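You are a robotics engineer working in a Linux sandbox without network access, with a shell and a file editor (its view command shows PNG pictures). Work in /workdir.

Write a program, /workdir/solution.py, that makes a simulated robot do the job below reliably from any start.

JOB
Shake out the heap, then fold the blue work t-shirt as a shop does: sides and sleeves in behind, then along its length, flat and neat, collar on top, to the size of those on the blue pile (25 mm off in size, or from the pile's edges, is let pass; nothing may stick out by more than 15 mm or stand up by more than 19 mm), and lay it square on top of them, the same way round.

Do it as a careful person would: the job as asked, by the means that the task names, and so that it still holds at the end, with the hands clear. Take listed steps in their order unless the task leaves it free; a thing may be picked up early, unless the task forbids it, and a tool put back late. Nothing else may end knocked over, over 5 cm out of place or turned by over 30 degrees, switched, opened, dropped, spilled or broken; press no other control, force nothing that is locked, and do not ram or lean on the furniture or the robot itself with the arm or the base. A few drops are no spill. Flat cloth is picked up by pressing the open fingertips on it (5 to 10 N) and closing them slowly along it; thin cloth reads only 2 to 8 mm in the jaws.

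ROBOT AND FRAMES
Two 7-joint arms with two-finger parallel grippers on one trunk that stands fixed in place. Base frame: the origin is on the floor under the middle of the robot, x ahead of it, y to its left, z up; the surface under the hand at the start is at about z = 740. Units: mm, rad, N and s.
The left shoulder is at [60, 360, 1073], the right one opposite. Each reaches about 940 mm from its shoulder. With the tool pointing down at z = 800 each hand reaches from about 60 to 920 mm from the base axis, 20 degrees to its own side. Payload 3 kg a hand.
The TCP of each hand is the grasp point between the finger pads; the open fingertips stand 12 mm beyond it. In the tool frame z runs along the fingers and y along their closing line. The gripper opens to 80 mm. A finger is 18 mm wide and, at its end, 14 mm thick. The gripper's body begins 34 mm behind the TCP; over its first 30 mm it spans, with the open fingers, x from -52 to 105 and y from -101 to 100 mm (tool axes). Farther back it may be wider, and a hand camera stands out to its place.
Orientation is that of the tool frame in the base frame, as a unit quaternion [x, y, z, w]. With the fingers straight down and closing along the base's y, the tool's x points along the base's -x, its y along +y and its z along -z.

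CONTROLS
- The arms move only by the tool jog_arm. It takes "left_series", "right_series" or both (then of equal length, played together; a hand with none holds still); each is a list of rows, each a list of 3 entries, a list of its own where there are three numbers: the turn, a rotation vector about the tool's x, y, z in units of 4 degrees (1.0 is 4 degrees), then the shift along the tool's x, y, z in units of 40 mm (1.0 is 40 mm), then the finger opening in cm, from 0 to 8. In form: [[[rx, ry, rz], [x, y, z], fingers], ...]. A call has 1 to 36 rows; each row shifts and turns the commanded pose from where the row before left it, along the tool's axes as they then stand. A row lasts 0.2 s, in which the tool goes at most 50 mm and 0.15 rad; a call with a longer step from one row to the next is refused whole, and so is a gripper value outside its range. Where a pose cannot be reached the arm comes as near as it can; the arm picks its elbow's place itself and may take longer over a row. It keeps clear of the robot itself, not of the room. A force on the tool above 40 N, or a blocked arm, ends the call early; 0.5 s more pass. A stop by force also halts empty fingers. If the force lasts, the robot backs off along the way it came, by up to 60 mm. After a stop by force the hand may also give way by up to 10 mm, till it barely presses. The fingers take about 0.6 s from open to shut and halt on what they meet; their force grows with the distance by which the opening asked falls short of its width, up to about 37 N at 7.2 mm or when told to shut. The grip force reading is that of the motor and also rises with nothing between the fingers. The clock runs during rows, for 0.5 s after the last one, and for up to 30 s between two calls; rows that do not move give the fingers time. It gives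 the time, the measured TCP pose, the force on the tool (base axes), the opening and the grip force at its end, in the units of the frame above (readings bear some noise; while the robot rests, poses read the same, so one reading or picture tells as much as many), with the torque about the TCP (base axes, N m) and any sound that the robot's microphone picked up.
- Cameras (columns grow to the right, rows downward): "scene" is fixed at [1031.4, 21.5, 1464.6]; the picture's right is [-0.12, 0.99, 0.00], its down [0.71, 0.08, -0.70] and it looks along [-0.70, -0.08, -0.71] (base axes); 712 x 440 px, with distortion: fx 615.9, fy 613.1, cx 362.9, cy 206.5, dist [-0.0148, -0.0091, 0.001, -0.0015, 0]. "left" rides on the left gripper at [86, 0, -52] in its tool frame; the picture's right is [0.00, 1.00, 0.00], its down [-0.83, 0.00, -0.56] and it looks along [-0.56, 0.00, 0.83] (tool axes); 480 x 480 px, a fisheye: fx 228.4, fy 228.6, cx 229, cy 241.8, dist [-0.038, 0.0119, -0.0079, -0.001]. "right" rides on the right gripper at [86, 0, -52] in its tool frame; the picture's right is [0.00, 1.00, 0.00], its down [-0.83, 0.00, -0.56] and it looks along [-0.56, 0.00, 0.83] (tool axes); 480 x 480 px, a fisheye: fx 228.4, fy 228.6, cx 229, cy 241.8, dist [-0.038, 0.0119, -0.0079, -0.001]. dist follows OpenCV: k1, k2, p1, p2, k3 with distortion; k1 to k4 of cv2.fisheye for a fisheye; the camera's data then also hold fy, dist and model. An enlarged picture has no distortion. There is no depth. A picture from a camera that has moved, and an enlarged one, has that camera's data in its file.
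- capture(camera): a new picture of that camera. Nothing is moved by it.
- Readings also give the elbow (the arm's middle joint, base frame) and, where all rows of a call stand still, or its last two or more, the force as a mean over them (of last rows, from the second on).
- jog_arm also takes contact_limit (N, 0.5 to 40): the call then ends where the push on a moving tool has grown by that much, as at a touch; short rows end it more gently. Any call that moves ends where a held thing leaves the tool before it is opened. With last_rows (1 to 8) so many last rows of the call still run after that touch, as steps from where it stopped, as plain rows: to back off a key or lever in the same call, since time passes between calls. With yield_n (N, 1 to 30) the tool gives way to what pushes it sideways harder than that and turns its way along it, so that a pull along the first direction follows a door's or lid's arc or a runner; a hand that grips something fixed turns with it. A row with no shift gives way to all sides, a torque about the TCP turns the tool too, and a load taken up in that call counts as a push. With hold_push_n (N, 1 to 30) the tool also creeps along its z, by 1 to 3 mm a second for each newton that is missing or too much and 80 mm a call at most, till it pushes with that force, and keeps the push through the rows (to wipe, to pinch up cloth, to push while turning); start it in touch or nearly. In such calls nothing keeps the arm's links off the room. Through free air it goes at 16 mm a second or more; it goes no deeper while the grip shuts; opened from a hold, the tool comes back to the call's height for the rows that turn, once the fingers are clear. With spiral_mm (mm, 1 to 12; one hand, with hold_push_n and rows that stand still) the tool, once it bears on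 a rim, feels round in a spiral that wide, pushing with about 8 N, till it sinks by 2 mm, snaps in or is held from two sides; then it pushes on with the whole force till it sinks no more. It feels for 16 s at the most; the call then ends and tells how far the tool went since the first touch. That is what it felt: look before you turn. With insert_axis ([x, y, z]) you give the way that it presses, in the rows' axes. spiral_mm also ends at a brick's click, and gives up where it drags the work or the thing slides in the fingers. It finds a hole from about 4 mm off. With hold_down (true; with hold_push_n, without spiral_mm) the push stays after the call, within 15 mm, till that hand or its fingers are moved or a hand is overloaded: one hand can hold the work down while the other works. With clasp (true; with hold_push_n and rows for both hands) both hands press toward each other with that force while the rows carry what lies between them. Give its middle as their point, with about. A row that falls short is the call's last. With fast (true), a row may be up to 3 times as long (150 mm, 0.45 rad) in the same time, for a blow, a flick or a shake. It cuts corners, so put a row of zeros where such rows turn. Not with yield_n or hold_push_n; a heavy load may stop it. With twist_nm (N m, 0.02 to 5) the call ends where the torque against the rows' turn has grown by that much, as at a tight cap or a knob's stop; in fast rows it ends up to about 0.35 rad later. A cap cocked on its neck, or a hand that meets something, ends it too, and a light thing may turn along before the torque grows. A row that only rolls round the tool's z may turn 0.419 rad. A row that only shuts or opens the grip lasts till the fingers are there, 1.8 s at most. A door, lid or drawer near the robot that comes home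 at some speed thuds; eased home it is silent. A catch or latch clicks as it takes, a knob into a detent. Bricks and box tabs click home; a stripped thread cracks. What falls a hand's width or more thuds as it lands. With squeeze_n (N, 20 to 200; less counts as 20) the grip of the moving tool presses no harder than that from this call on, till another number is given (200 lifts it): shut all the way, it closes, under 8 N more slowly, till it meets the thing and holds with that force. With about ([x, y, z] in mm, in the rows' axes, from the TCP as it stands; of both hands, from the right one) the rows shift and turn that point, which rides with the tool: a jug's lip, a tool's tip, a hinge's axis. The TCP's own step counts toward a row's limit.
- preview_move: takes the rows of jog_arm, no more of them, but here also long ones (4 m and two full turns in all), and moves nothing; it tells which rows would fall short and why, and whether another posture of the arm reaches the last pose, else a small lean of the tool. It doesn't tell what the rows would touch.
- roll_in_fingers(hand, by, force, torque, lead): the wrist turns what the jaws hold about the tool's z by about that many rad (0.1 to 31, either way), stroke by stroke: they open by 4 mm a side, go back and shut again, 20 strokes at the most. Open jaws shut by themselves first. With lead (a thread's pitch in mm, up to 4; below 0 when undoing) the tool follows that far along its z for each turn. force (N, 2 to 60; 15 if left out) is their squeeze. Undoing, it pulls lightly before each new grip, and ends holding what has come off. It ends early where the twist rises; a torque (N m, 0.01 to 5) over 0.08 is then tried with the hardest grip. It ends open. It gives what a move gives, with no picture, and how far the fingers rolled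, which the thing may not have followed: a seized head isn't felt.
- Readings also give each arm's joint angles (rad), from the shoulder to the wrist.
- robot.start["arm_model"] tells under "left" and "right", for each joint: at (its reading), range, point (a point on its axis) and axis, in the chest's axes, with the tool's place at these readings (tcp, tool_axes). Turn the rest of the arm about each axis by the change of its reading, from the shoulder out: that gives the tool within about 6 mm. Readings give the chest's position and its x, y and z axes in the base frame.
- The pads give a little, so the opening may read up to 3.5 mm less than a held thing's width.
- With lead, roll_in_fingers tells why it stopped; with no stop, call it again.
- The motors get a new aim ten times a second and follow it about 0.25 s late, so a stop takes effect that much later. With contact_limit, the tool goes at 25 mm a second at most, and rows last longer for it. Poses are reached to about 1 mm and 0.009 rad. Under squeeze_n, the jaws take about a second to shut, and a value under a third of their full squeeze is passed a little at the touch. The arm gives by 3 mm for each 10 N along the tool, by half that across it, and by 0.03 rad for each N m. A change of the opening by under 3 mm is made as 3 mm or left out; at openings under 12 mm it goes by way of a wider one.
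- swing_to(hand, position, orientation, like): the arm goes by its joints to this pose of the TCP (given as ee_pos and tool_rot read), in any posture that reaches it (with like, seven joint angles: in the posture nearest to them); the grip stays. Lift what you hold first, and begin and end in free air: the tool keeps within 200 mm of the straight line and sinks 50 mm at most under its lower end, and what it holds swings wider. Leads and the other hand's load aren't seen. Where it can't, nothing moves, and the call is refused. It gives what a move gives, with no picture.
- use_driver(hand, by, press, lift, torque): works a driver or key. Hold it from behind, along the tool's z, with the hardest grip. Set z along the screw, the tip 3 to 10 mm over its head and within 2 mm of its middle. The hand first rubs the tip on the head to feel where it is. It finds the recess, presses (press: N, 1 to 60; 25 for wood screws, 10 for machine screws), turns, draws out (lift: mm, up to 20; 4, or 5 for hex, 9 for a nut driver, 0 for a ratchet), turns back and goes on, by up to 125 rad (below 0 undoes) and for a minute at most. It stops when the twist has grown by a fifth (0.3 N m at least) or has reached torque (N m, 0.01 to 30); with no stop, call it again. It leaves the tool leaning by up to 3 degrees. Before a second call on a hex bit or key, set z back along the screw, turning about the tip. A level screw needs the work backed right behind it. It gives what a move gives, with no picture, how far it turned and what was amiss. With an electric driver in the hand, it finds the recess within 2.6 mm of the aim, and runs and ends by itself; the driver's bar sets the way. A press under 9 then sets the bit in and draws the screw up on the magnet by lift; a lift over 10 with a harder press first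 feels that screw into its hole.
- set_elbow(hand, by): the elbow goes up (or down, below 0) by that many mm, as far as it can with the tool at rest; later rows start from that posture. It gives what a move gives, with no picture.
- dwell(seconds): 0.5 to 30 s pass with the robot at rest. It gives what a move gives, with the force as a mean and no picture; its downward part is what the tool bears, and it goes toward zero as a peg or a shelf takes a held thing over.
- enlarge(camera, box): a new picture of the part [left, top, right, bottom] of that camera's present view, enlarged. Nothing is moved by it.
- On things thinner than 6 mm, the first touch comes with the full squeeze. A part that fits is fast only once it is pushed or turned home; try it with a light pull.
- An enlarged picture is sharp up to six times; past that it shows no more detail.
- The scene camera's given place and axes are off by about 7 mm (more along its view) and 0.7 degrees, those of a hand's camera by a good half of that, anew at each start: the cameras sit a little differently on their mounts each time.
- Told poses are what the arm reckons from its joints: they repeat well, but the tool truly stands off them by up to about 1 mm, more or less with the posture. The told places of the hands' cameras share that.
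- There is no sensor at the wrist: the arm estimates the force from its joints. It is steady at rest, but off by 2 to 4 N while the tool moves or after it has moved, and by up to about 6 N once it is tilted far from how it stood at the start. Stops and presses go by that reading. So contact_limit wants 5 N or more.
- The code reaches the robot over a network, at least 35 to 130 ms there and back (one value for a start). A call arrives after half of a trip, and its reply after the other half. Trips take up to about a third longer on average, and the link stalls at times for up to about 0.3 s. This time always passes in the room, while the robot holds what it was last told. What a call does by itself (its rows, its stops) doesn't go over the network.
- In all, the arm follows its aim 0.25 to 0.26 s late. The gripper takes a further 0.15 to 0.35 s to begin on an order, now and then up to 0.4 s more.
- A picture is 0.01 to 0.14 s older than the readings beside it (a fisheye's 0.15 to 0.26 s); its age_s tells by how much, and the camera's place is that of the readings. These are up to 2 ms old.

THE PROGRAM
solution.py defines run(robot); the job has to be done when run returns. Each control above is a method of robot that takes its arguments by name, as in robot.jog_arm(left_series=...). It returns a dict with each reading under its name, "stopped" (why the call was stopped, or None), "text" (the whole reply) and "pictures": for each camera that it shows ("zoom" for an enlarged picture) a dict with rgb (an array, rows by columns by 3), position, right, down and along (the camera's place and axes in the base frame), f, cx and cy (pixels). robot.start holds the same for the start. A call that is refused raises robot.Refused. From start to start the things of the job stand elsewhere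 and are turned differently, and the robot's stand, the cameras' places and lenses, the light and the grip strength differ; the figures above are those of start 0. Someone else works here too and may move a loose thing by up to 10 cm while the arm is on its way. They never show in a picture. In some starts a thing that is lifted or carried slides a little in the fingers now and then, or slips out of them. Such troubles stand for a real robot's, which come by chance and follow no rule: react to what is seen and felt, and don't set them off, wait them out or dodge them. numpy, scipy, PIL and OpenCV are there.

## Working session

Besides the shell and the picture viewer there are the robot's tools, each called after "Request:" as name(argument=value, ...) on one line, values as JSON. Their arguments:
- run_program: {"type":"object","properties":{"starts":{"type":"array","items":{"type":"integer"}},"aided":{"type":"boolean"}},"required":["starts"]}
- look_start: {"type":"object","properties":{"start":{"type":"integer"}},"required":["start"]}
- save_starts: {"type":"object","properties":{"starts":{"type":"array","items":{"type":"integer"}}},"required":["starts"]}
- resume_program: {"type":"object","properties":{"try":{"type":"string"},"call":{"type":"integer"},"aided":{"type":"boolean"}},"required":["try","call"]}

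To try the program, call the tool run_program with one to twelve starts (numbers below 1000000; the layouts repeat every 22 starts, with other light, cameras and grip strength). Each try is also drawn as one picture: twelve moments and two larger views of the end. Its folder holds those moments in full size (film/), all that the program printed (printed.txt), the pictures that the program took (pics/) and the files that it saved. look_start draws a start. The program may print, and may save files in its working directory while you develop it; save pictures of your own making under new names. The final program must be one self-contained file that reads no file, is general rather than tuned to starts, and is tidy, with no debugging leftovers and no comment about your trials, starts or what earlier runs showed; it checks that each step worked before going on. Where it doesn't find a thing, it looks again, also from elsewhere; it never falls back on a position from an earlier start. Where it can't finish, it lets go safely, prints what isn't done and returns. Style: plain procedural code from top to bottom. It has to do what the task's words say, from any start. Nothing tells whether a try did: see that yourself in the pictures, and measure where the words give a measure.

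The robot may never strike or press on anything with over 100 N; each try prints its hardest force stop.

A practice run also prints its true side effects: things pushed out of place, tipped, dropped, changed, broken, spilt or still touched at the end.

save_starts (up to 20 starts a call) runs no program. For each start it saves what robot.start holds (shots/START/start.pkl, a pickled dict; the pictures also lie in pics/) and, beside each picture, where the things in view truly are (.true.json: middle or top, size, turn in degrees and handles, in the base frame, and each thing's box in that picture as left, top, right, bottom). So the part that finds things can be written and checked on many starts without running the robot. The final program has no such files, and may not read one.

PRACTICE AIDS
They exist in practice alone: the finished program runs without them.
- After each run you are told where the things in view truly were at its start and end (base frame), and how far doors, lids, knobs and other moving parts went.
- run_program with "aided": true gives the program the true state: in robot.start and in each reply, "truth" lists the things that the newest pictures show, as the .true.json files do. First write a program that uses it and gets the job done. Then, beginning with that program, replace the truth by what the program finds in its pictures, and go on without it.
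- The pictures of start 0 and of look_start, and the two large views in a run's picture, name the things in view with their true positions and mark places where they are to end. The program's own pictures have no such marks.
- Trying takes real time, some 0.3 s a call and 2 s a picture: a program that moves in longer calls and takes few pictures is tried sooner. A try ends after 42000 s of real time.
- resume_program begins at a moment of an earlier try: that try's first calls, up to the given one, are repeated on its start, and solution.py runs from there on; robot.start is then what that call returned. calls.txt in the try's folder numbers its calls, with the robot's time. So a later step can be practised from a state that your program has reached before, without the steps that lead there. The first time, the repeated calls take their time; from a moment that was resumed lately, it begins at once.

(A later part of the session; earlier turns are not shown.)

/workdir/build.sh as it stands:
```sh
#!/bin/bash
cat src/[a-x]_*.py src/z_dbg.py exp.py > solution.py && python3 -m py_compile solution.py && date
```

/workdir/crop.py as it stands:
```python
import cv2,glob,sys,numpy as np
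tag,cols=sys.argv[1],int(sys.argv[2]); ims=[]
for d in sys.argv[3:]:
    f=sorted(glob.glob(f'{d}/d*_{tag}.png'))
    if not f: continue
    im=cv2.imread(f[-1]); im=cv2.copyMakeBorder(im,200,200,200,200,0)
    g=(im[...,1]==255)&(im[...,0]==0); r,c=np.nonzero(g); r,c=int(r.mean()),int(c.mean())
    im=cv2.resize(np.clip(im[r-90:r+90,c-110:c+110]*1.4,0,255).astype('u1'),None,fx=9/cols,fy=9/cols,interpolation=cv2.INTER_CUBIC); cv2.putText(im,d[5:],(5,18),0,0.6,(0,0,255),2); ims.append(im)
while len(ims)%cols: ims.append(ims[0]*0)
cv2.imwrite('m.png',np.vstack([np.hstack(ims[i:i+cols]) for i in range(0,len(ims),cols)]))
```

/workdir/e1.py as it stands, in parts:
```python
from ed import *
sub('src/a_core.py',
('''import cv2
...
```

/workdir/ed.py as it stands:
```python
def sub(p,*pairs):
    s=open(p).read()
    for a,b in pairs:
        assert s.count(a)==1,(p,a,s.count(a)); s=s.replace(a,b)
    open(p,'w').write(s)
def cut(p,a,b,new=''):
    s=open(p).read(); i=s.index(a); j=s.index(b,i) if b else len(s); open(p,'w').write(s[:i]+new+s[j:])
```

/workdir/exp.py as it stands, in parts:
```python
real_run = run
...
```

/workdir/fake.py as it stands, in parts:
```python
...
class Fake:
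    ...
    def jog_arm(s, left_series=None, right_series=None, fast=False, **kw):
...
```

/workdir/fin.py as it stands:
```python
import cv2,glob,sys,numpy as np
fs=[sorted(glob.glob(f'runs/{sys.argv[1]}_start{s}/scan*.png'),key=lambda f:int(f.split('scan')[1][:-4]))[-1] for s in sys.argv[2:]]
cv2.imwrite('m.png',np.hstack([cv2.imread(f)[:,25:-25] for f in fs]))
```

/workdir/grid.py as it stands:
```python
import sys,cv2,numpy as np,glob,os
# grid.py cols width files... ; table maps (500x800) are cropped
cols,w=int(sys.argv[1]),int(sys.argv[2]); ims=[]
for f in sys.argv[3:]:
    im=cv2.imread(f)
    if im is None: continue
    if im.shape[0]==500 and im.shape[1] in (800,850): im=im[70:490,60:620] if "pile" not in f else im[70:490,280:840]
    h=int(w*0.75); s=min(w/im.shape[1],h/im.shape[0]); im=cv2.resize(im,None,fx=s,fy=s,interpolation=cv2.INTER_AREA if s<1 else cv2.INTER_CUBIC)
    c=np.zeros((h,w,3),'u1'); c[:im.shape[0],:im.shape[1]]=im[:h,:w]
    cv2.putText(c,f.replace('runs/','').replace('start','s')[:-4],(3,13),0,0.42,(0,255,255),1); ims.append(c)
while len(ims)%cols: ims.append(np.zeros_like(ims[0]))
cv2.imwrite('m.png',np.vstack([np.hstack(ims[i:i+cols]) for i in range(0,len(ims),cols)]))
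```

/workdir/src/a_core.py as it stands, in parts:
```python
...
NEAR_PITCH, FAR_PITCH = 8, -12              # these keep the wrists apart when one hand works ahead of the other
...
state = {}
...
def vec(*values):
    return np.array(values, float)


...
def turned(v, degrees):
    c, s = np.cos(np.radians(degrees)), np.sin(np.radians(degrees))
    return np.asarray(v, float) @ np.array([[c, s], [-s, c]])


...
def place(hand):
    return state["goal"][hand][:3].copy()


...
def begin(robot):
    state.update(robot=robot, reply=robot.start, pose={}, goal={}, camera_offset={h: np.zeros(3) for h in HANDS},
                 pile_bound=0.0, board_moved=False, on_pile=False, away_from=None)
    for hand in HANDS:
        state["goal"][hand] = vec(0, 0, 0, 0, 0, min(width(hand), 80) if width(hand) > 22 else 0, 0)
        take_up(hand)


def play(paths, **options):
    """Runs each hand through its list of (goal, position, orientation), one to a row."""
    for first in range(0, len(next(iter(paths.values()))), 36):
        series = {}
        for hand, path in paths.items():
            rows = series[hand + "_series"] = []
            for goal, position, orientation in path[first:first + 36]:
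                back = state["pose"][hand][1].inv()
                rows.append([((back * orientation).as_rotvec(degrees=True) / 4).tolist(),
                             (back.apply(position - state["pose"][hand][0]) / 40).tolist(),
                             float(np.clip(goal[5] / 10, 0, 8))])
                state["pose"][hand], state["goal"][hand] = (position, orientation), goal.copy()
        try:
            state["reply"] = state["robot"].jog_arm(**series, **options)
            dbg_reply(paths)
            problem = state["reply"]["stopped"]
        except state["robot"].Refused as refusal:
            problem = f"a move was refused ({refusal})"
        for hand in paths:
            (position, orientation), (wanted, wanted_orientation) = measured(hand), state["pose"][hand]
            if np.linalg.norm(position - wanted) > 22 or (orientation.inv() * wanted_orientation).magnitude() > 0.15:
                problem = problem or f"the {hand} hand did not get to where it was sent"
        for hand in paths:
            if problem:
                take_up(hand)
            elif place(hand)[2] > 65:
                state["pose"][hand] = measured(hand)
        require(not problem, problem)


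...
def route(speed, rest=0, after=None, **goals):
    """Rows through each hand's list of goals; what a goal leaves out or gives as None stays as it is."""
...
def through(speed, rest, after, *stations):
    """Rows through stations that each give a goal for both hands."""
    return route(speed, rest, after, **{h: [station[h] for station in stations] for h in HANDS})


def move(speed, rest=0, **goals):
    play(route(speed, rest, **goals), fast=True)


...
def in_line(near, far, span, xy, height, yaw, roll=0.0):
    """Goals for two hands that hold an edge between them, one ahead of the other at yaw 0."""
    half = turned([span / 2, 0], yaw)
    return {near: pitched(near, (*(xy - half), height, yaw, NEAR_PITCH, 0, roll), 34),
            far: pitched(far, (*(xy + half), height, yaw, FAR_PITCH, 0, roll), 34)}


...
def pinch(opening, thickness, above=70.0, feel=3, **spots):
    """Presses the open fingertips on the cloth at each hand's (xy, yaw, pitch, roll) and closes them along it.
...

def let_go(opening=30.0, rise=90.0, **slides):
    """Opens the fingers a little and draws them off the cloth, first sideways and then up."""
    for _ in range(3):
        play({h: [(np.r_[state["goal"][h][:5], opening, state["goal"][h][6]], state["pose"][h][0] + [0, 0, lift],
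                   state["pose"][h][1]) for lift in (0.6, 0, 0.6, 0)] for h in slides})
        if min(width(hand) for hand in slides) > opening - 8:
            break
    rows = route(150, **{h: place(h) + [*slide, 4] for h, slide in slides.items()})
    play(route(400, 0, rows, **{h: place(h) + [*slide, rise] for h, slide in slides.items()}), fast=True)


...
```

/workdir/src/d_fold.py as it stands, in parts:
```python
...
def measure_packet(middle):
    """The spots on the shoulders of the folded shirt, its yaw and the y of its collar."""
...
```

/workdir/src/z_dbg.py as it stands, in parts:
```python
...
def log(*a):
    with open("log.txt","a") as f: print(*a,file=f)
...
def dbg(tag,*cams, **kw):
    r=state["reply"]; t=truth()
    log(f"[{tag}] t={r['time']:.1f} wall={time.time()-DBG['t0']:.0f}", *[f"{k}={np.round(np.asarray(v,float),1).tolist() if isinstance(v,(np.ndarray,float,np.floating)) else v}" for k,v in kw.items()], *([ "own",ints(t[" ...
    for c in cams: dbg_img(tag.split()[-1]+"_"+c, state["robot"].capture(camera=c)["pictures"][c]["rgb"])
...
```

View /workdir/m.png

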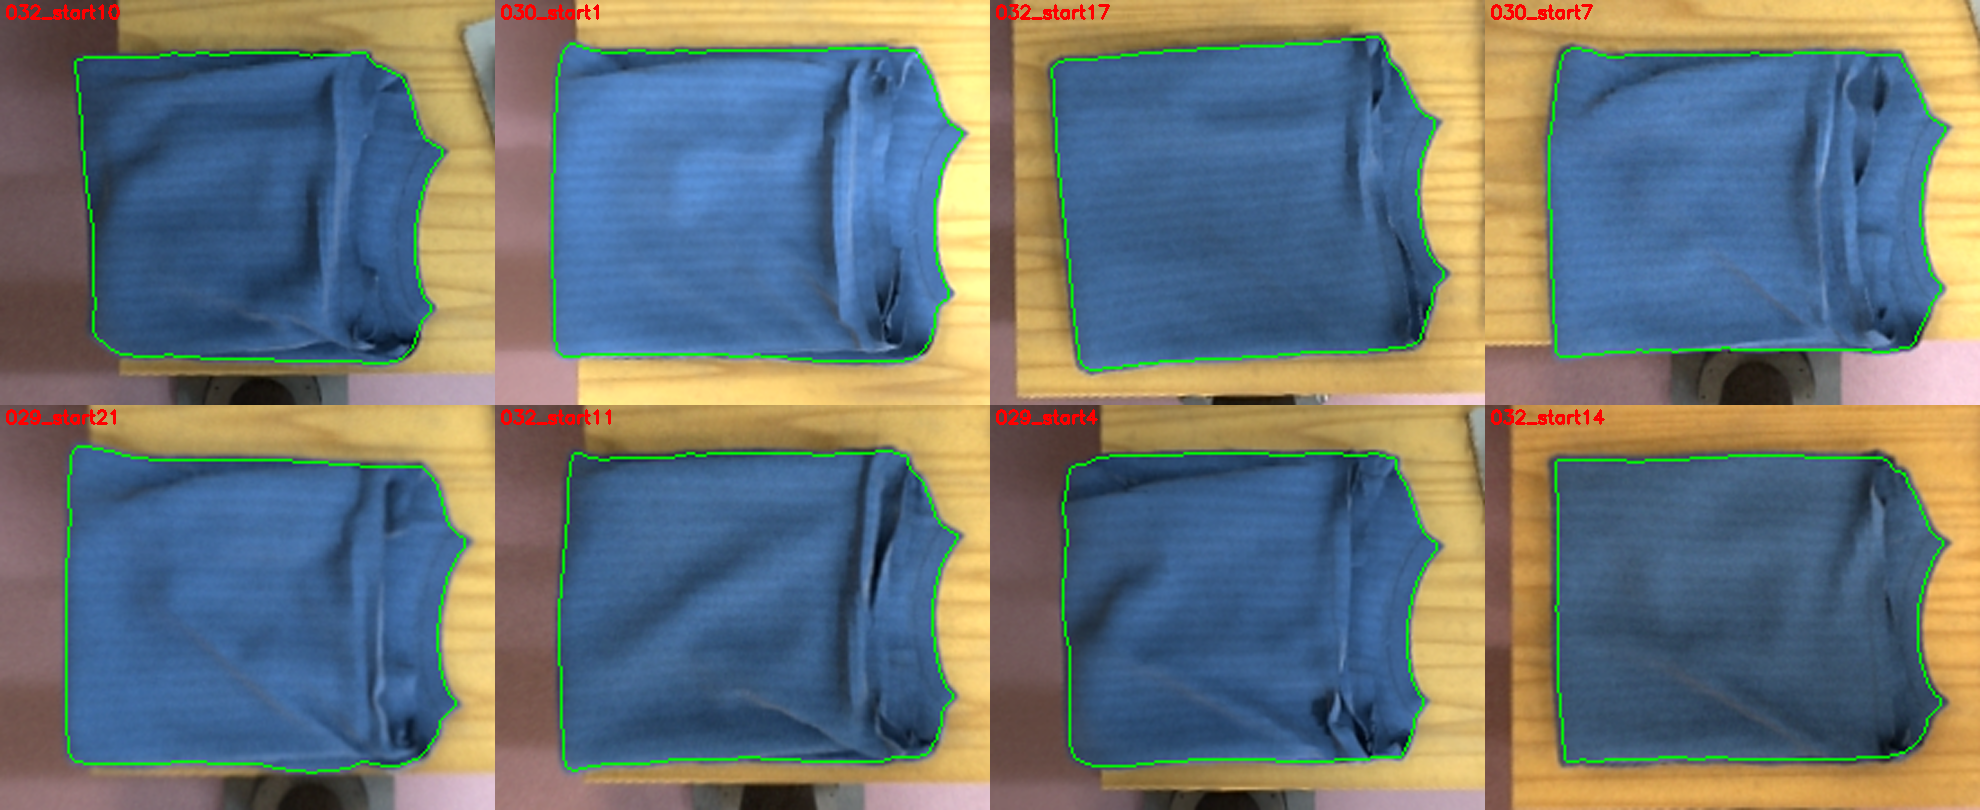

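```bash
cd /workdir && ls *.py *.sh && sed -n 76,90p runs/032_start10/calls.txt | cut -c1-150 && grep -n -A12 "^\[aim" runs/032_start10/log.txt | sed 's/ q=[^|]*//g' | cut -c1-330
```

```text
build.sh
crop.py
dry.py
e1.py
ed.py
exp.py
exp009.py
exp011.py
exp019.py
exp024.py
exp026.py
exp029.py
fake.py
fin.py
geo.py
grid.py
hm.py
kin.py
lg.py
lib0.py
montage.py
pv.py
raw.py
sm.sh
solution.py
t1.py
t10.py
t11.py
t12.py
t13.py
t14.py
t15.py
t16.py
t2.py
t3.py
t4.py
t5.py
t6.py
t7.py
t8.py
t9.py
tri.py
xh.py
76 184.2 s capture
77 185.4 s jog_arm
78 185.4 s capture
79 188.2 s jog_arm
80 188.2 s capture
81 190.8 s jog_arm
82 197.0 s jog_arm
83 198.6 s jog_arm
84 200.5 s jog_arm
85 201.9 s jog_arm
86 201.9 s capture
87 203.5 s jog_arm
88 207.4 s swing_to
89 208.6 s jog_arm
90 208.6 s capture
90:[aim] t=188.2 wall=1520 end=[497.7, -89.0] x=497.7 tip=-162.0 top=-152.0 neckrim=-144.0 own [[438, 71, 946], [556, 45, 930], [484, -29, 759], [578, -19, 745]] neck [481, -150, 742] top 956.0 open 0.26
91-   jog t=190.8 rows=9 | l [604, -94, 776] err=[0, -1, 0] 0.2deg F=[0, 1, -1] w=5.0| r [391, -85, 776] err=[0, 0, 0] 0.3deg F=[0, 0, 1] w=4.3
92-   jog t=197.0 rows=4 | l [604, -93, 776] err=[-1, -1, 0] 0.2deg F=[1, 0, -2] w=30.2| r [390, -84, 776] err=[0, 1, 0] 0.2deg F=[1, 0, 0] w=30.2
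93-   jog t=198.6 rows=4 | l [604, -139, 866] err=[0, -1, 0] 0.1deg F=[0, 0, -1] w=30.2| r [390, -130, 865] err=[-1, 0, -1] 0.4deg F=[0, -1, -1] w=30.2
94-[folded] t=198.6 wall=1638 own [[431, -106, 759], [578, -91, 756], [483, -35, 751], [577, -22, 745]] neck [481, -150, 742] top 782.0 open 0.27
95-   jog t=200.5 rows=5 | l [605, -77, 946] err=[1, 1, 0] 0.2deg F=[1, -1, -1] w=30.2| r [557, -481, 1052] err=[-3, -1, 0] 0.7deg F=[0, 0, 0] w=79.9
96-   jog t=201.9 rows=4 | l [571, -10, 1052] err=[0, -1, 0] 0.4deg F=[0, -2, -1] w=79.9
97-[packet] t=201.9 wall=1642 size=[326.2, 271.5] widths=[262.1, 266.6, 268.6, 270.6, 272.4, 272.6, 272.6, 276.0] mids=[134.5, 133.1, 135.1, 134.9, 135.0, 135.7, 136.6, 137.4] up=-91.6 own [[431, -106, 759], [578, -91, 756], [483, -35, 751], [577, -22, 745]] neck [481, -150, 742] top 782.0 open 0.27
98-[ends] t=201.9 wall=1642 left=[385.9, -116.0] right=[600.2, -108.2] own [[431, -106, 759], [578, -91, 756], [483, -35, 751], [577, -22, 745]] neck [481, -150, 742] top 782.0 open 0.27
99-   jog t=203.5 rows=4 | l [479, 300, 1082] err=[-1, 0, 0] 0.4deg F=[0, -1, 0] w=79.9
100-   jog t=207.4 rows=0 | r [640, -751, 1089] err=[0, 0, 0] 0.0deg F=[0, 0, -1] w=79.9
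101-   jog t=208.6 rows=3 | r [640, -751, 1089] err=[0, 0, 0] 0.3deg F=[1, 1, 0] w=79.9
102-[pile] t=208.6 wall=1647 centre=[568.0, -751.7] yaw=2.2 size=[339.4, 270.4] true=[([572, -752, 777], 2.0), ([588, -745, 757], 0.0), ([578, -748, 744], 1.0)] own [[431, -106, 759], [578, -91, 756], [483, -35, 751], [577, -22, 745]] neck [481, -150, 742] top 782.0 open 0.27
```

```bash
cd /workdir && cat xh.py; for d in runs/029* runs/030* runs/032*; do echo $d $(grep -h "^\[folded" $d/log.txt | sed 's/.* top/top/'); done
```

```text
def resume_state(robot, **known):
    begin(robot); state.update(known)
def watch(tag, cam="left"):
    dbg(tag); dbg_img(tag, capture(cam)["rgb"])
def pile_outline(c, yaw):
    return [c + turned(p, yaw) for p in ((-177,-138),(171,-138),(171,138),(-177,138),(-177,-138))]
def inspect_pile(tag, c, yaw):
    p=look(300, right=c)["right"]
    dbg_img(tag+"_top", from_above(p,60)[0][:, 300:].copy() if False else np.roll(from_above(p,60)[0],-300,1), None, [], [[q+[0,600] for q in pile_outline(c,yaw)]])
    dbg(tag)
    move(500, rest=1, right=(c[0]-40, c[1]+230, 100, -60, 10))
    dbg_img(tag+"_side", capture("right")["rgb"])
def shut(hands, rows, push=8, rest=2):
    for attempt in range(3):
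        series={}
        for h in hands:
            w0=state["goal"][h][5] if attempt==0 else max(width(h)-2,0)
            series[h+"_series"]=[[[0,0,0],[0,0,0],float(w)/10] for w in [w0]*2+list(np.linspace(w0,0,rows+1)[1:])+[0]*rest]
        state["reply"]=state["robot"].jog_arm(**series,hold_push_n=push)
        dbg_reply({h:[] for h in hands})
        for h in hands: take_up(h); state["goal"][h][5]=0
        if not state["reply"]["stopped"]: break
        rows=1
def pinch2(opening,height,rows=4,push=8,**spots):
    move(500,**{h:[(*xy,height+70,yaw,0,opening,roll),(*xy,height+15)] for h,(xy,yaw,roll) in spots.items()})
    play(route(60,**{h:(*xy,height) for h,(xy,yaw,roll) in spots.items()}))
    shut(spots,rows,push); dbg("pinched")
def thing(name):
    return [(t["centre"],t["yaw"]) for t in state["reply"].get("truth",[]) if name in t["name"]]
def views(tag,hand,c,h=230,yaw=0):
    P=[]
    for dx,dy in ((60,110),(60,0),(60,-110),(150,0),(-10,0)):
        move(600,rest=2,**{hand:(c[0]+dx,c[1]+dy,h,yaw,-12,80,0)}); P.append(capture(hand))
    pickle.dump((P,c,state["reply"].get("truth")),open(f"views_{tag}.pkl","wb"))
runs/029_start12 top 780.0 open 0.26
runs/029_start13 top 792.0 open 0.29
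runs/029_start16
runs/029_start21 top 788.0 open 0.28
runs/029_start4 top 787.0 open 0.27
runs/029_start5
runs/030_start1 top 785.0 open 0.29
runs/030_start2 top 780.0 open 0.29
runs/030_start3 top 782.0 open 0.28
runs/030_start6 top 781.0 open 0.28
runs/030_start7 top 795.0 open 0.28
runs/030_start9 top 794.0 open 0.28
runs/032_start10 top 782.0 open 0.27
runs/032_start11 top 789.0 open 0.28
runs/032_start14 top 780.0 open 0.29
runs/032_start16 top 789.0 open 0.27
runs/032_start17 top 778.0 open 0.29
runs/032_start18 top 779.0 open 0.28
```

```bash
cd /workdir && cp -r src old/src032 && python3 - <<'E'
from ed import *
sub('src/a_core.py',
("""def play(paths, **options):""","""def play(paths, **options):"""),
("""        try:
            state["reply"] = state["robot"].jog_arm(**series, **options)
""","""        if any(np.linalg.norm(row[0]) > 2.1 for rows in series.values() for row in rows):
            options["fast"] = True
        try:
            state["reply"] = state["robot"].jog_arm(**series, **options)
"""),
("""            problem = f"a move was refused ({refusal})"
""","""            problem = f"a move was refused ({refusal})"
            log("!! " + problem)
"""))
E
cat > mkexp.py <<'E'
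import sys,pickle,numpy as np
S=pickle.load(open(sys.argv[1],'rb'))[1]
L=lambda v: np.round(v,2).tolist() if isinstance(v,(np.ndarray,np.floating)) else v
K={k:L(v) for k,v in S.items() if k not in('pose','goal','camera_offset')}
print(f'''real_run = run
def run(robot):
    if robot.start["time"] < 1: return real_run(robot)
    begin(robot)
    state.update({{k:(np.array(v) if isinstance(v,list) else v) for k,v in {K}.items()}})
    state["camera_offset"]={{h:np.array(v) for h,v in { {h:L(v) for h,v in S["camera_offset"].items()} }.items()}}''')
print(sys.stdin.read())
E
python3 - <<'E'
import pickle,glob
for f in sorted(glob.glob('/workdir/runs/032_start10/k1*.pkl')):
    S=pickle.load(open(f,'rb'))[1]; print(f[-7:],S['pile_bound'],S['board_moved'],S['goal']['left'].round())
E
```

```text
k10.pkl 0.0 False [632. -44. 350.   0. -12.  80.   0.]
k11.pkl 0.0 False [562. -55. 350.   0. -12.  80.   0.]
k12.pkl 0.0 False [571.  -9. 300.   0. -12.  80.   0.]
k13.pkl -177.0 False [480. 300. 330.   0.   0.  80.   0.]
k14.pkl -177.0 True [480. 300. 330.   0.   0.  80.   0.]
k15.pkl -177.0 True [480. 300. 330.   0.   0.  80.   0.]
k16.pkl -177.0 True [480. 300. 330.   0.   0.  80.   0.]
k17.pkl -177.0 True [480. 300. 330.   0.   0.  80.   0.]
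k18.pkl -177.0 True [480. 300. 330.   0.   0.  80.   0.]
k19.pkl -177.0 True [480. 300. 330.   0.   0.  80.   0.]
```

```bash
cd /workdir && python3 - <<'E'
from ed import *
sub('src/a_core.py',
('def let_go(opening=30.0, rise=90.0, **slides):','def let_go(opening=30.0, rise=90.0, dip=0.0, **slides):'),
("""    rows = route(150, **{h: place(h) + [*slide, 4] for h, slide in slides.items()})
""","""    rows = route(150, **{h: place(h) - [0, 0, dip] for h in slides}) if dip else None
    rows = route(150, 0, rows, **{h: place(h) + [*slide, 4 - 1.5 * dip] for h, slide in slides.items()})
"""))
E
python3 mkexp.py runs/032_start10/k12.pkl > exp.py <<'E'
    for h,g in in_line("right","left",214,vec(497.7,-89),24,-2,13).items(): state["goal"][h][3:]=g[3:]
    let_go(30, 90, 8, left=(0,-45), right=(0,-45))
    dbg("folded")
    move(500, left=[place("left") + [0, 60, 80]], right=[place("right") + [30, -130, 60], (560, -480, 300, 0, 0, 80, 0)])
    spots,yaw,_=measure_packet(vec(497.7,-9))
    move(500,rest=2,left=[(400,-90,200,0,20,80,0),(400,-90,60,0,20,80,0)])
    dbg("side","left")
E
./build.sh
```

```text
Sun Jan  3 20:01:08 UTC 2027
```

Request:
resume_program(try="032_start10", call=81, aided=true)

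```text
start 10: the program ran to its end; ended at 204 s after 7 calls; force stops 0; side effects: none; picture: runs/033_start10/film.png
truly, at the start (base frame, mm): blue work t-shirt middle [624.0, 22.0, 784.0], its own corners (two of the hem, then the upper outer ends) [[612.0, 117.0, 744.0], [644.0, 12.0, 742.0], [493.0, 98.0, 752.0], [682.0, 93.0, 741.0]], the middle of its top edge [597.0, -90.0, 744.0], 12% lying open
truly, at the end (base frame, mm): blue work t-shirt middle [503.0, 31.0, 748.0], its own corners (two of the hem, then the upper outer ends) [[432.0, -108.0, 758.0], [578.0, -92.0, 755.0], [484.0, -36.0, 751.0], [578.0, -22.0, 745.0]], the middle of its top edge [481.0, -152.0, 742.0], 27% lying open; folded blue t-shirt middle [572.0, -752.0, 777.0], turned -88.0 degrees; folded blue t-shirt middle [588.0, -745.0, 757.0], turned -90.0 degrees; shirt board middle [578.0, -748.0, 744.0], turned -89.0 degrees
```

```bash
cd /workdir && sed 's/ q=[^|]*//g' runs/033_start10/log.txt | cut -c1-300; python3 crop.py packet 3 runs/032_start10 runs/033_start10 && cp m.png m1.png && python3 grid.py 2 900 m1.png runs/033_start10/d02*.png
```

```text
   jog t=197.0 rows=4 | l [604, -93, 777] err=[0, 0, 0] 0.0deg F=[1, 0, -2] w=30.2| r [390, -85, 776] err=[0, 0, 0] 0.1deg F=[1, 0, 0] w=30.2
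   jog t=198.7 rows=5 | l [604, -139, 866] err=[0, 0, 0] 0.1deg F=[2, 0, -1] w=30.2| r [390, -130, 865] err=[-1, 0, 0] 0.2deg F=[0, -1, 0] w=30.2
[folded] t=198.7 wall=1967 own [[432, -108, 758], [578, -92, 755], [484, -36, 751], [578, -22, 745]] neck [481, -152, 742] top 782.0 open 0.27
   jog t=200.6 rows=5 | l [605, -78, 946] err=[0, 0, 0] 0.4deg F=[0, -1, -1] w=30.2| r [561, -480, 1052] err=[1, 0, 0] 0.4deg F=[0, -1, 0] w=79.9
   jog t=202.0 rows=4 | l [571, -9, 1052] err=[0, 0, 0] 0.3deg F=[0, -1, -1] w=79.9
[packet] t=202.0 wall=1974 size=[330.2, 272.6] widths=[260.1, 266.5, 268.6, 272.6, 272.6, 274.4, 274.2, 277.9] mids=[135.2, 132.9, 134.8, 135.8, 136.7, 136.6, 137.5, 136.6] up=-91.6 own [[432, -108, 758], [578, -92, 755], [484, -36, 751], [578, -22, 745]] neck [481, -152, 742] top 782.0 open 0.27
[ends] t=202.0 wall=1974 left=[386.9, -121.8] right=[601.3, -110.1] own [[432, -108, 758], [578, -92, 755], [484, -36, 751], [578, -22, 745]] neck [481, -152, 742] top 782.0 open 0.27
   jog t=204.1 rows=7 | l [400, -90, 812] err=[0, 0, 0] 0.3deg F=[0, -1, -1] w=79.9
[side] t=204.1 wall=1976 own [[432, -108, 758], [578, -92, 755], [484, -36, 751], [578, -22, 745]] neck [481, -152, 742] top 782.0 open 0.27
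```

View /workdir/m.png

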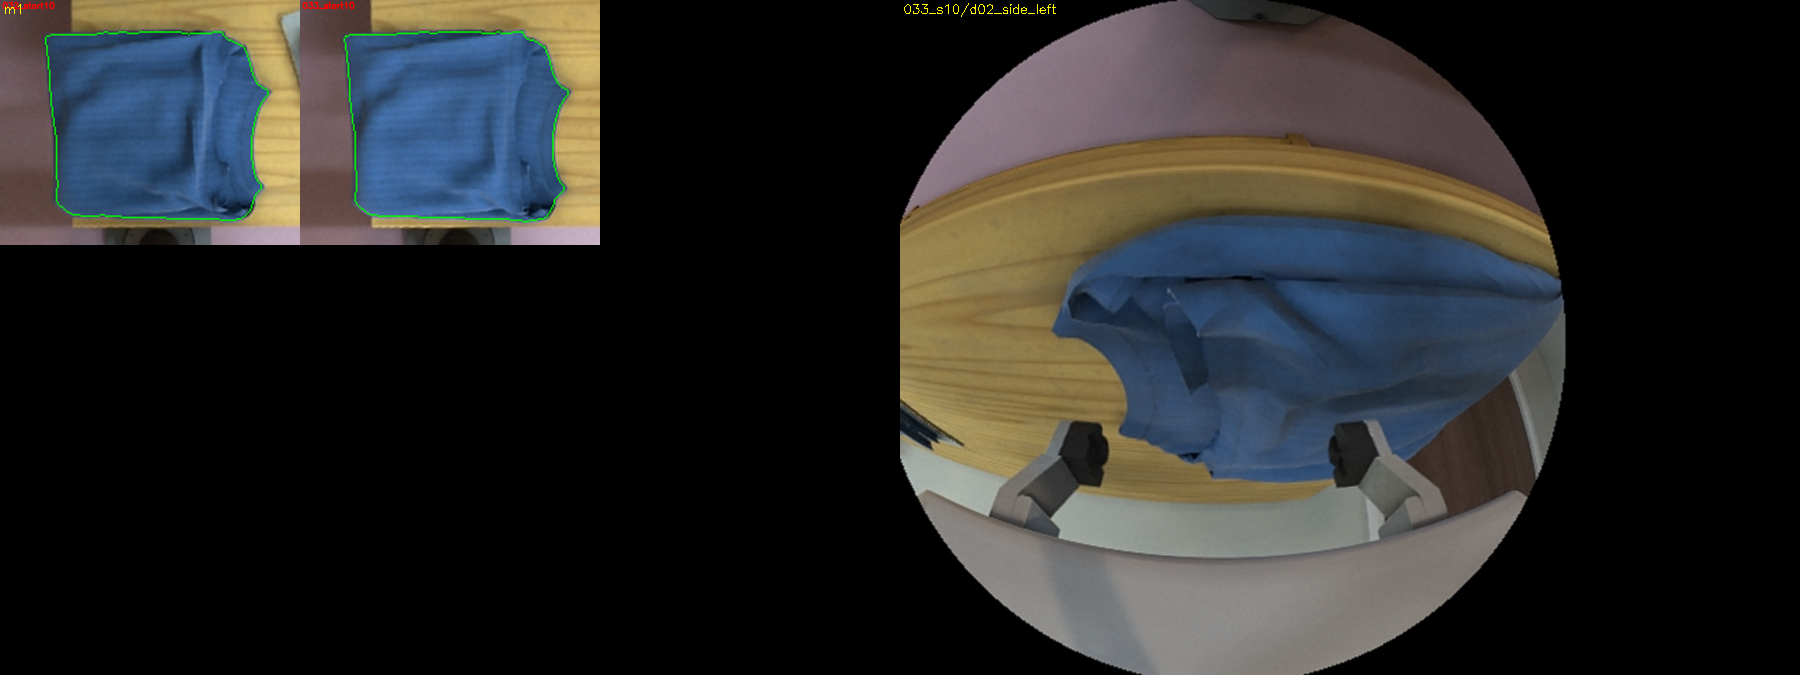

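```bash
cd /workdir && cat > mk1.sh <<'F'
python3 mkexp.py runs/032_start10/k12.pkl > exp.py <<E
    for h,g in in_line("right","left",214,vec(497.7,-89),24,-2,13).items(): state["goal"][h][3:]=g[3:]
    let_go(30, 90, $1, left=(0,-45), right=(0,-45))
    dbg("folded")
    move(500, left=[place("left") + [0, 60, 80]], right=[place("right") + [30, -130, 60], (560, -480, 300, 0, 0, 80, 0)])
    spots,yaw,_=measure_packet(vec(497.7,-9))
    move(500, left=(420, 200, 300, 0, 0, 80, 0))
    span = np.linalg.norm(spots["left"] - spots["right"]); back=turned([0,1],yaw); depth=$3
    both=lambda xy,height,yaw,roll=0.0: in_line("left", "right", span, xy, height, yaw, roll)
    start = (spots["left"] + spots["right"]) / 2 + depth * back
    pinch($2, 7, 110, left=(spots["left"] + depth * back, yaw, NEAR_PITCH, $4), right=(spots["right"] + depth * back, yaw, FAR_PITCH, $4))
    dbg("p","left","right")
    play(through(200, 1, None, both(start + 20 * back, 100, yaw)))
    dbg("lifted","left","right")
    play(through(200, 1, None, both(start + 80 * back, 230, yaw - 10), both(start + 120 * back, 360, yaw - 35)))
    dbg("up","left","right")
E
./build.sh
F
bash mk1.sh 0 70 0 11
```

```text
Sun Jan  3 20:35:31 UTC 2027
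```

Request:
resume_program(try="032_start10", call=81, aided=true)

```text
start 10: the program ran to its end; ended at 217 s after 16 calls; force stops 0; side effects: tee shirt is still touched; picture: runs/034_start10/film.png
truly, at the start (base frame, mm): blue work t-shirt middle [624.0, 22.0, 784.0], its own corners (two of the hem, then the upper outer ends) [[612.0, 117.0, 744.0], [644.0, 12.0, 742.0], [493.0, 98.0, 752.0], [682.0, 93.0, 741.0]], the middle of its top edge [597.0, -90.0, 744.0], 12% lying open
truly, at the end (base frame, mm): blue work t-shirt middle [522.0, -8.0, 937.0], its own corners (two of the hem, then the upper outer ends) [[622.0, 17.0, 815.0], [561.0, -42.0, 1090.0], [513.0, 24.0, 983.0], [544.0, -57.0, 978.0]], the middle of its top edge [474.0, 0.0, 1095.0], 9% lying open
```

```bash
cd /workdir && bash mk1.sh 0 78 6 11
```

```text
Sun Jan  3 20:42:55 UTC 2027
```

Request:
resume_program(try="032_start10", call=81, aided=true)

```text
start 10: the program ran to its end; ended at 216 s after 16 calls; force stops 0; side effects: tee shirt is still touched; picture: runs/035_start10/film.png
truly, at the start (base frame, mm): blue work t-shirt middle [624.0, 22.0, 784.0], its own corners (two of the hem, then the upper outer ends) [[612.0, 117.0, 744.0], [644.0, 12.0, 742.0], [493.0, 98.0, 752.0], [682.0, 93.0, 741.0]], the middle of its top edge [597.0, -90.0, 744.0], 12% lying open
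truly, at the end (base frame, mm): blue work t-shirt middle [510.0, 12.0, 961.0], its own corners (two of the hem, then the upper outer ends) [[451.0, 52.0, 1102.0], [561.0, -38.0, 1098.0], [511.0, 24.0, 988.0], [554.0, -45.0, 993.0]], the middle of its top edge [469.0, -1.0, 1100.0], 7% lying open
```

```bash
cd /workdir && bash mk1.sh 0 78 6 6
```

```text
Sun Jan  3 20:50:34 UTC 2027
```

Request:
resume_program(try="032_start10", call=81, aided=true)

```text
start 10: the program ran to its end; ended at 218 s after 16 calls; force stops 0; side effects: tee shirt is still touched; picture: runs/036_start10/film.png
truly, at the start (base frame, mm): blue work t-shirt middle [624.0, 22.0, 784.0], its own corners (two of the hem, then the upper outer ends) [[612.0, 117.0, 744.0], [644.0, 12.0, 742.0], [493.0, 98.0, 752.0], [682.0, 93.0, 741.0]], the middle of its top edge [597.0, -90.0, 744.0], 12% lying open
truly, at the end (base frame, mm): blue work t-shirt middle [509.0, 10.0, 968.0], its own corners (two of the hem, then the upper outer ends) [[448.0, 46.0, 1118.0], [559.0, -37.0, 1111.0], [494.0, 19.0, 1015.0], [563.0, -37.0, 1007.0]], the middle of its top edge [466.0, 0.0, 1093.0], 7% lying open
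```

```bash
cd /workdir; for r in 034 035 036; do echo == $r; sed -n '/^\[ends/,$p' runs/${r}_start10/log.txt | sed 's/ q=[^|]*//g'  | cut -c1-200; done; python3 grid.py 6 330 runs/03[456]_start10/d0[2-7]*.png
```

```text
== 034
[ends] t=203.3 wall=152 left=[386.8, -117.9] right=[601.1, -108.1] own [[431, -106, 759], [578, -91, 756], [483, -35, 751], [577, -22, 745]] neck [481, -150, 742] top 782.0 open 0.27
   jog t=204.9 rows=3 | l [419, 199, 1052] err=[-1, -1, 0] 0.5deg F=[0, -1, -2] w=79.9
   jog t=207.3 rows=8 | l [383, -118, 764] err=[-2, 2, -1] 0.5deg F=[0, -1, 0] w=69.8| r [605, -112, 764] err=[2, -2, -2] 0.2deg F=[1, 1, 0] w=69.8
   jog t=212.2 rows=0 | l [384, -116, 760] err=[-1, 4, -5] 0.7deg F=[0, -1, 8] w=6.5| r [604, -109, 760] err=[0, 1, -6] 0.2deg F=[0, 1, 8] w=7.9
[pinched] t=212.2 wall=259 own [[429, -109, 751], [576, -101, 745], [483, -38, 751], [578, -25, 745]] neck [479, -132, 750] top 778.0 open 0.26
[p] t=212.2 wall=259 own [[429, -109, 751], [576, -101, 745], [483, -38, 751], [578, -25, 745]] neck [479, -132, 750] top 778.0 open 0.26
   jog t=214.2 rows=4 | l [388, -89, 848] err=[0, 1, -4] 0.4deg F=[0, -1, -1] w=4.0| r [601, -97, 849] err=[-1, -1, -3] 0.3deg F=[-1, 1, -1] w=7.6
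[lifted] t=214.2 wall=297 own [[434, -81, 827], [574, -94, 828], [484, -44, 767], [578, -34, 771]] neck [478, -116, 828] top 856.0 open 0.23
   jog t=216.8 rows=9 | l [411, 70, 1112] err=[0, 0, 0] 0.3deg F=[1, -1, 0] w=4.0| r [584, -58, 1112] err=[1, -1, 0] 0.2deg F=[-1, 0, -2] w=7.2
[up] t=216.8 wall=347 own [[635, 42, 824], [562, -42, 1090], [514, 26, 984], [547, -54, 978]] neck [474, 0, 1095] top 1120.0 open 0.1
== 035
[ends] t=201.9 wall=159 left=[384.3, -116.1] right=[598.6, -110.2] own [[431, -106, 759], [578, -91, 756], [483, -35, 751], [577, -22, 745]] neck [481, -150, 742] top 782.0 open 0.27
   jog t=203.6 rows=3 | l [420, 200, 1053] err=[0, 0, 1] 0.2deg F=[0, 0, 0] w=79.9
   jog t=207.0 rows=8 | l [382, -112, 766] err=[-1, 0, -1] 0.6deg F=[0, -1, -1] w=77.0| r [602, -107, 765] err=[1, 0, -2] 0.3deg F=[0, 0, 1] w=77.0
   jog t=212.1 rows=0 | l [383, -110, 760] err=[1, 2, -6] 0.7deg F=[0, 1, 9] w=9.4| r [601, -105, 760] err=[0, 2, -7] 0.4deg F=[-1, 1, 10] w=7.9
[pinched] t=212.1 wall=280 own [[432, -112, 755], [577, -102, 748], [484, -43, 750], [577, -30, 745]] neck [481, -131, 751] top 777.0 open 0.25
[p] t=212.1 wall=280 own [[432, -112, 755], [577, -102, 748], [484, -43, 750], [577, -30, 745]] neck [481, -131, 751] top 777.0 open 0.25
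   jog t=213.7 rows=4 | l [385, -82, 849] err=[-1, 1, -3] 0.3deg F=[0, -1, -2] w=7.6| r [600, -92, 848] err=[0, -1, -4] 0.6deg F=[-1, 0, -2] w=7.6
[lifted] t=213.7 wall=312 own [[434, -86, 839], [575, -91, 836], [484, -47, 775], [579, -40, 771]] neck [479, -115, 838] top 863.0 open 0.23
   jog t=216.2 rows=9 | l [410, 79, 1111] err=[0, 1, -1] 0.2deg F=[0, 0, 0] w=7.6| r [581, -51, 1112] err=[-1, 1, 0] 0.4deg F=[-1, 1, -1] w=7.6
[up] t=216.2 wall=365 own [[451, 52, 1102], [561, -37, 1098], [512, 27, 989], [556, -40, 993]] neck [469, -1, 1100] top 1124.0 open 0.08
== 036
[ends] t=203.3 wall=154 left=[387.3, -117.9] right=[601.6, -110.1] own [[431, -106, 759], [578, -91, 756], [483, -35, 751], [577, -22, 745]] neck [481, -150, 742] top 782.0 open 0.27
   jog t=204.8 rows=3 | l [421, 199, 1050] err=[1, -1, -2] 0.5deg F=[0, -1, -2] w=79.9
   jog t=208.3 rows=8 | l [383, -112, 762] err=[-3, 2, 0] 0.6deg F=[-1, -2, 0] w=77.0| r [606, -107, 762] err=[2, -2, -1] 0.2deg F=[1, 1, 1] w=79.9
   jog t=213.5 rows=0 | l [384, -112, 760] err=[-2, 1, -2] 0.2deg F=[-1, 1, 8] w=9.4| r [606, -105, 761] err=[2, 0, -1] 0.5deg F=[0, 2, 8] w=8.6
[pinched] t=213.5 wall=305 own [[427, -114, 769], [579, -107, 761], [483, -54, 751], [577, -41, 745]] neck [478, -133, 751] top 779.0 open 0.25
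[p] t=213.5 wall=305 own [[427, -114, 769], [579, -107, 761], [483, -54, 751], [577, -41, 745]] neck [478, -133, 751] top 779.0 open 0.25
   jog t=215.0 rows=4 | l [388, -84, 848] err=[0, 1, -4] 0.3deg F=[1, -1, -1] w=8.6| r [602, -91, 848] err=[0, 0, -4] 0.8deg F=[1, -1, -2] w=8.3
[lifted] t=215.0 wall=348 own [[433, -89, 853], [575, -92, 849], [483, -56, 780], [577, -47, 779]] neck [476, -117, 830] top 865.0 open 0.23
   jog t=217.4 rows=9 | l [411, 77, 1112] err=[0, 1, 0] 0.6deg F=[-1, -1, -2] w=8.6| r [583, -52, 1112] err=[-1, 0, 0] 0.3deg F=[0, 0, 0] w=7.9
[up] t=217.4 wall=410 own [[448, 46, 1118], [559, -37, 1111], [496, 23, 1016], [564, -34, 1008]] neck [466, 0, 1094] top 1126.0 open 0.07
```

View /workdir/m.png

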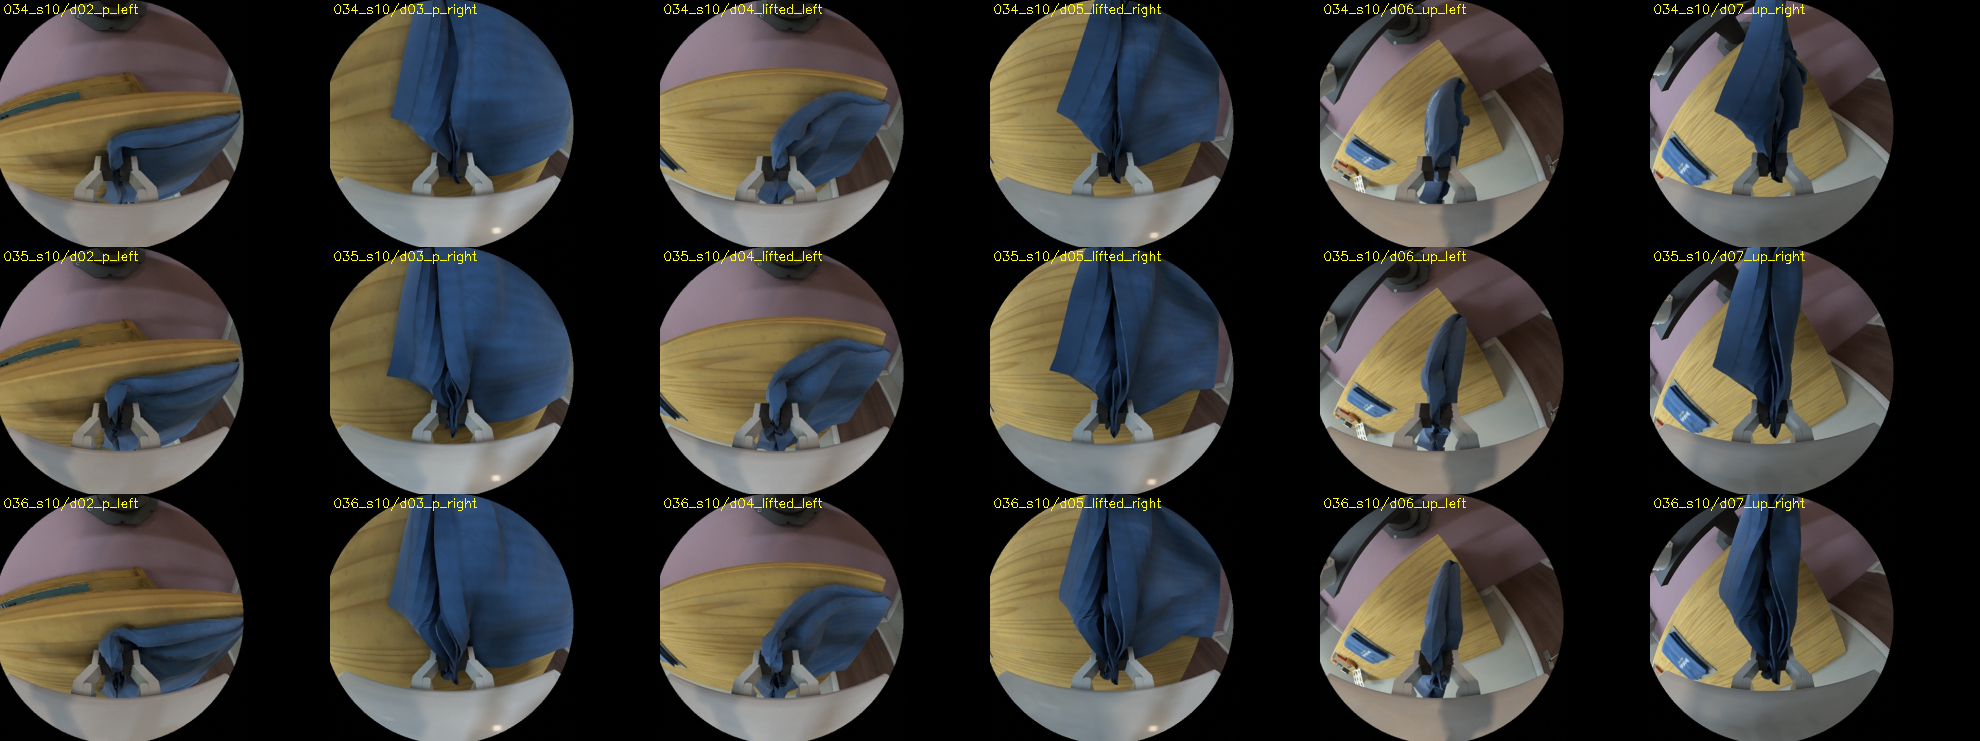

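```bash
cd /workdir && for d in runs/029* runs/030* runs/032*; do echo ${d:5} $(grep -h "^\[TRUE" $d/log.txt | tail -1 | sed 's/, /,/g; s/.*top=/top=/'); done; python3 fin.py 032 10 11 14 16 17 18
```

```text
029_start12 top=31.0 centre=[-8,1] corners=[[-166,143],[-151,-142],[150,-129],[153,147]] hem/cuffs=[[161,69],[140,-71],[23,39],[12,-46]] neck=[160,13]
029_start13 top=35.0 centre=[-4,-2] corners=[[-153,142],[-155,-148],[160,-131],[159,140]] hem/cuffs=[[153,52],[145,-77],[17,51],[23,-52]] neck=[167,-6]
029_start16
029_start21 top=36.0 centre=[-12,-8] corners=[[-154,-154],[148,-134],[160,124],[-161,139]] hem/cuffs=[[136,34],[110,-122],[4,28],[5,-60]] neck=[159,-2]
029_start4 top=30.0 centre=[-17,-3] corners=[[-168,-142],[138,-144],[156,115],[-168,146]] hem/cuffs=[[133,47],[116,-64],[44,28],[1,-64]] neck=[160,9]
029_start5
030_start1 top=45.0 centre=[-39,43] corners=[[-151,-100],[92,-145],[159,132],[-149,184]] hem/cuffs=[[128,58],[-181,142],[-63,-74],[-18,-4]] neck=[157,6]
030_start2 top=38.0 centre=[-11,3] corners=[[-164,-134],[155,-137],[151,143],[-153,146]] hem/cuffs=[[145,58],[138,-88],[2,37],[5,-23]] neck=[161,-13]
030_start3 top=32.0 centre=[-13,5] corners=[[-153,-136],[153,-131],[151,142],[-166,150]] hem/cuffs=[[144,62],[138,-66],[17,56],[16,-51]] neck=[158,10]
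030_start6 top=33.0 centre=[-8,0] corners=[[-169,-120],[145,-144],[163,129],[-151,154]] hem/cuffs=[[161,49],[132,-89],[8,27],[21,-49]] neck=[164,-4]
030_start7 top=33.0 centre=[-14,-6] corners=[[-176,129],[-147,-151],[151,-127],[145,131]] hem/cuffs=[[136,24],[113,-70],[20,40],[-5,-56]] neck=[158,1]
030_start9 top=35.0 centre=[-19,4] corners=[[-159,159],[-177,-126],[133,-136],[155,136]] hem/cuffs=[[150,49],[128,-50],[10,53],[3,-43]] neck=[150,-6]
032_start10 top=41.0 centre=[-24,-25] corners=[[-142,114],[-155,-139],[139,-141],[142,128]] hem/cuffs=[[-96,-118],[114,-80],[34,7],[16,-72]] neck=[156,9]
032_start11 top=35.0 centre=[-10,-13] corners=[[-156,123],[-149,-157],[161,-127],[149,121]] hem/cuffs=[[152,48],[143,-77],[33,20],[-10,-58]] neck=[154,6]
032_start14 top=46.0 centre=[-6,-11] corners=[[-159,120],[-151,-154],[167,-128],[157,132]] hem/cuffs=[[154,31],[141,-83],[16,29],[20,-72]] neck=[149,1]
032_start16 top=32.0 centre=[-12,-12] corners=[[-165,-149],[150,-150],[160,121],[-161,140]] hem/cuffs=[[152,23],[150,-74],[26,-5],[-2,-72]] neck=[150,-9]
032_start17 top=59.0 centre=[-4,-7] corners=[[-145,-150],[165,-132],[161,138],[-161,138]] hem/cuffs=[[156,55],[154,-81],[34,27],[1,-45]] neck=[149,2]
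032_start18 top=31.0 centre=[-11,-4] corners=[[-153,-151],[163,-131],[156,132],[-167,132]] hem/cuffs=[[146,42],[147,-55],[31,49],[10,-58]] neck=[153,1]
```

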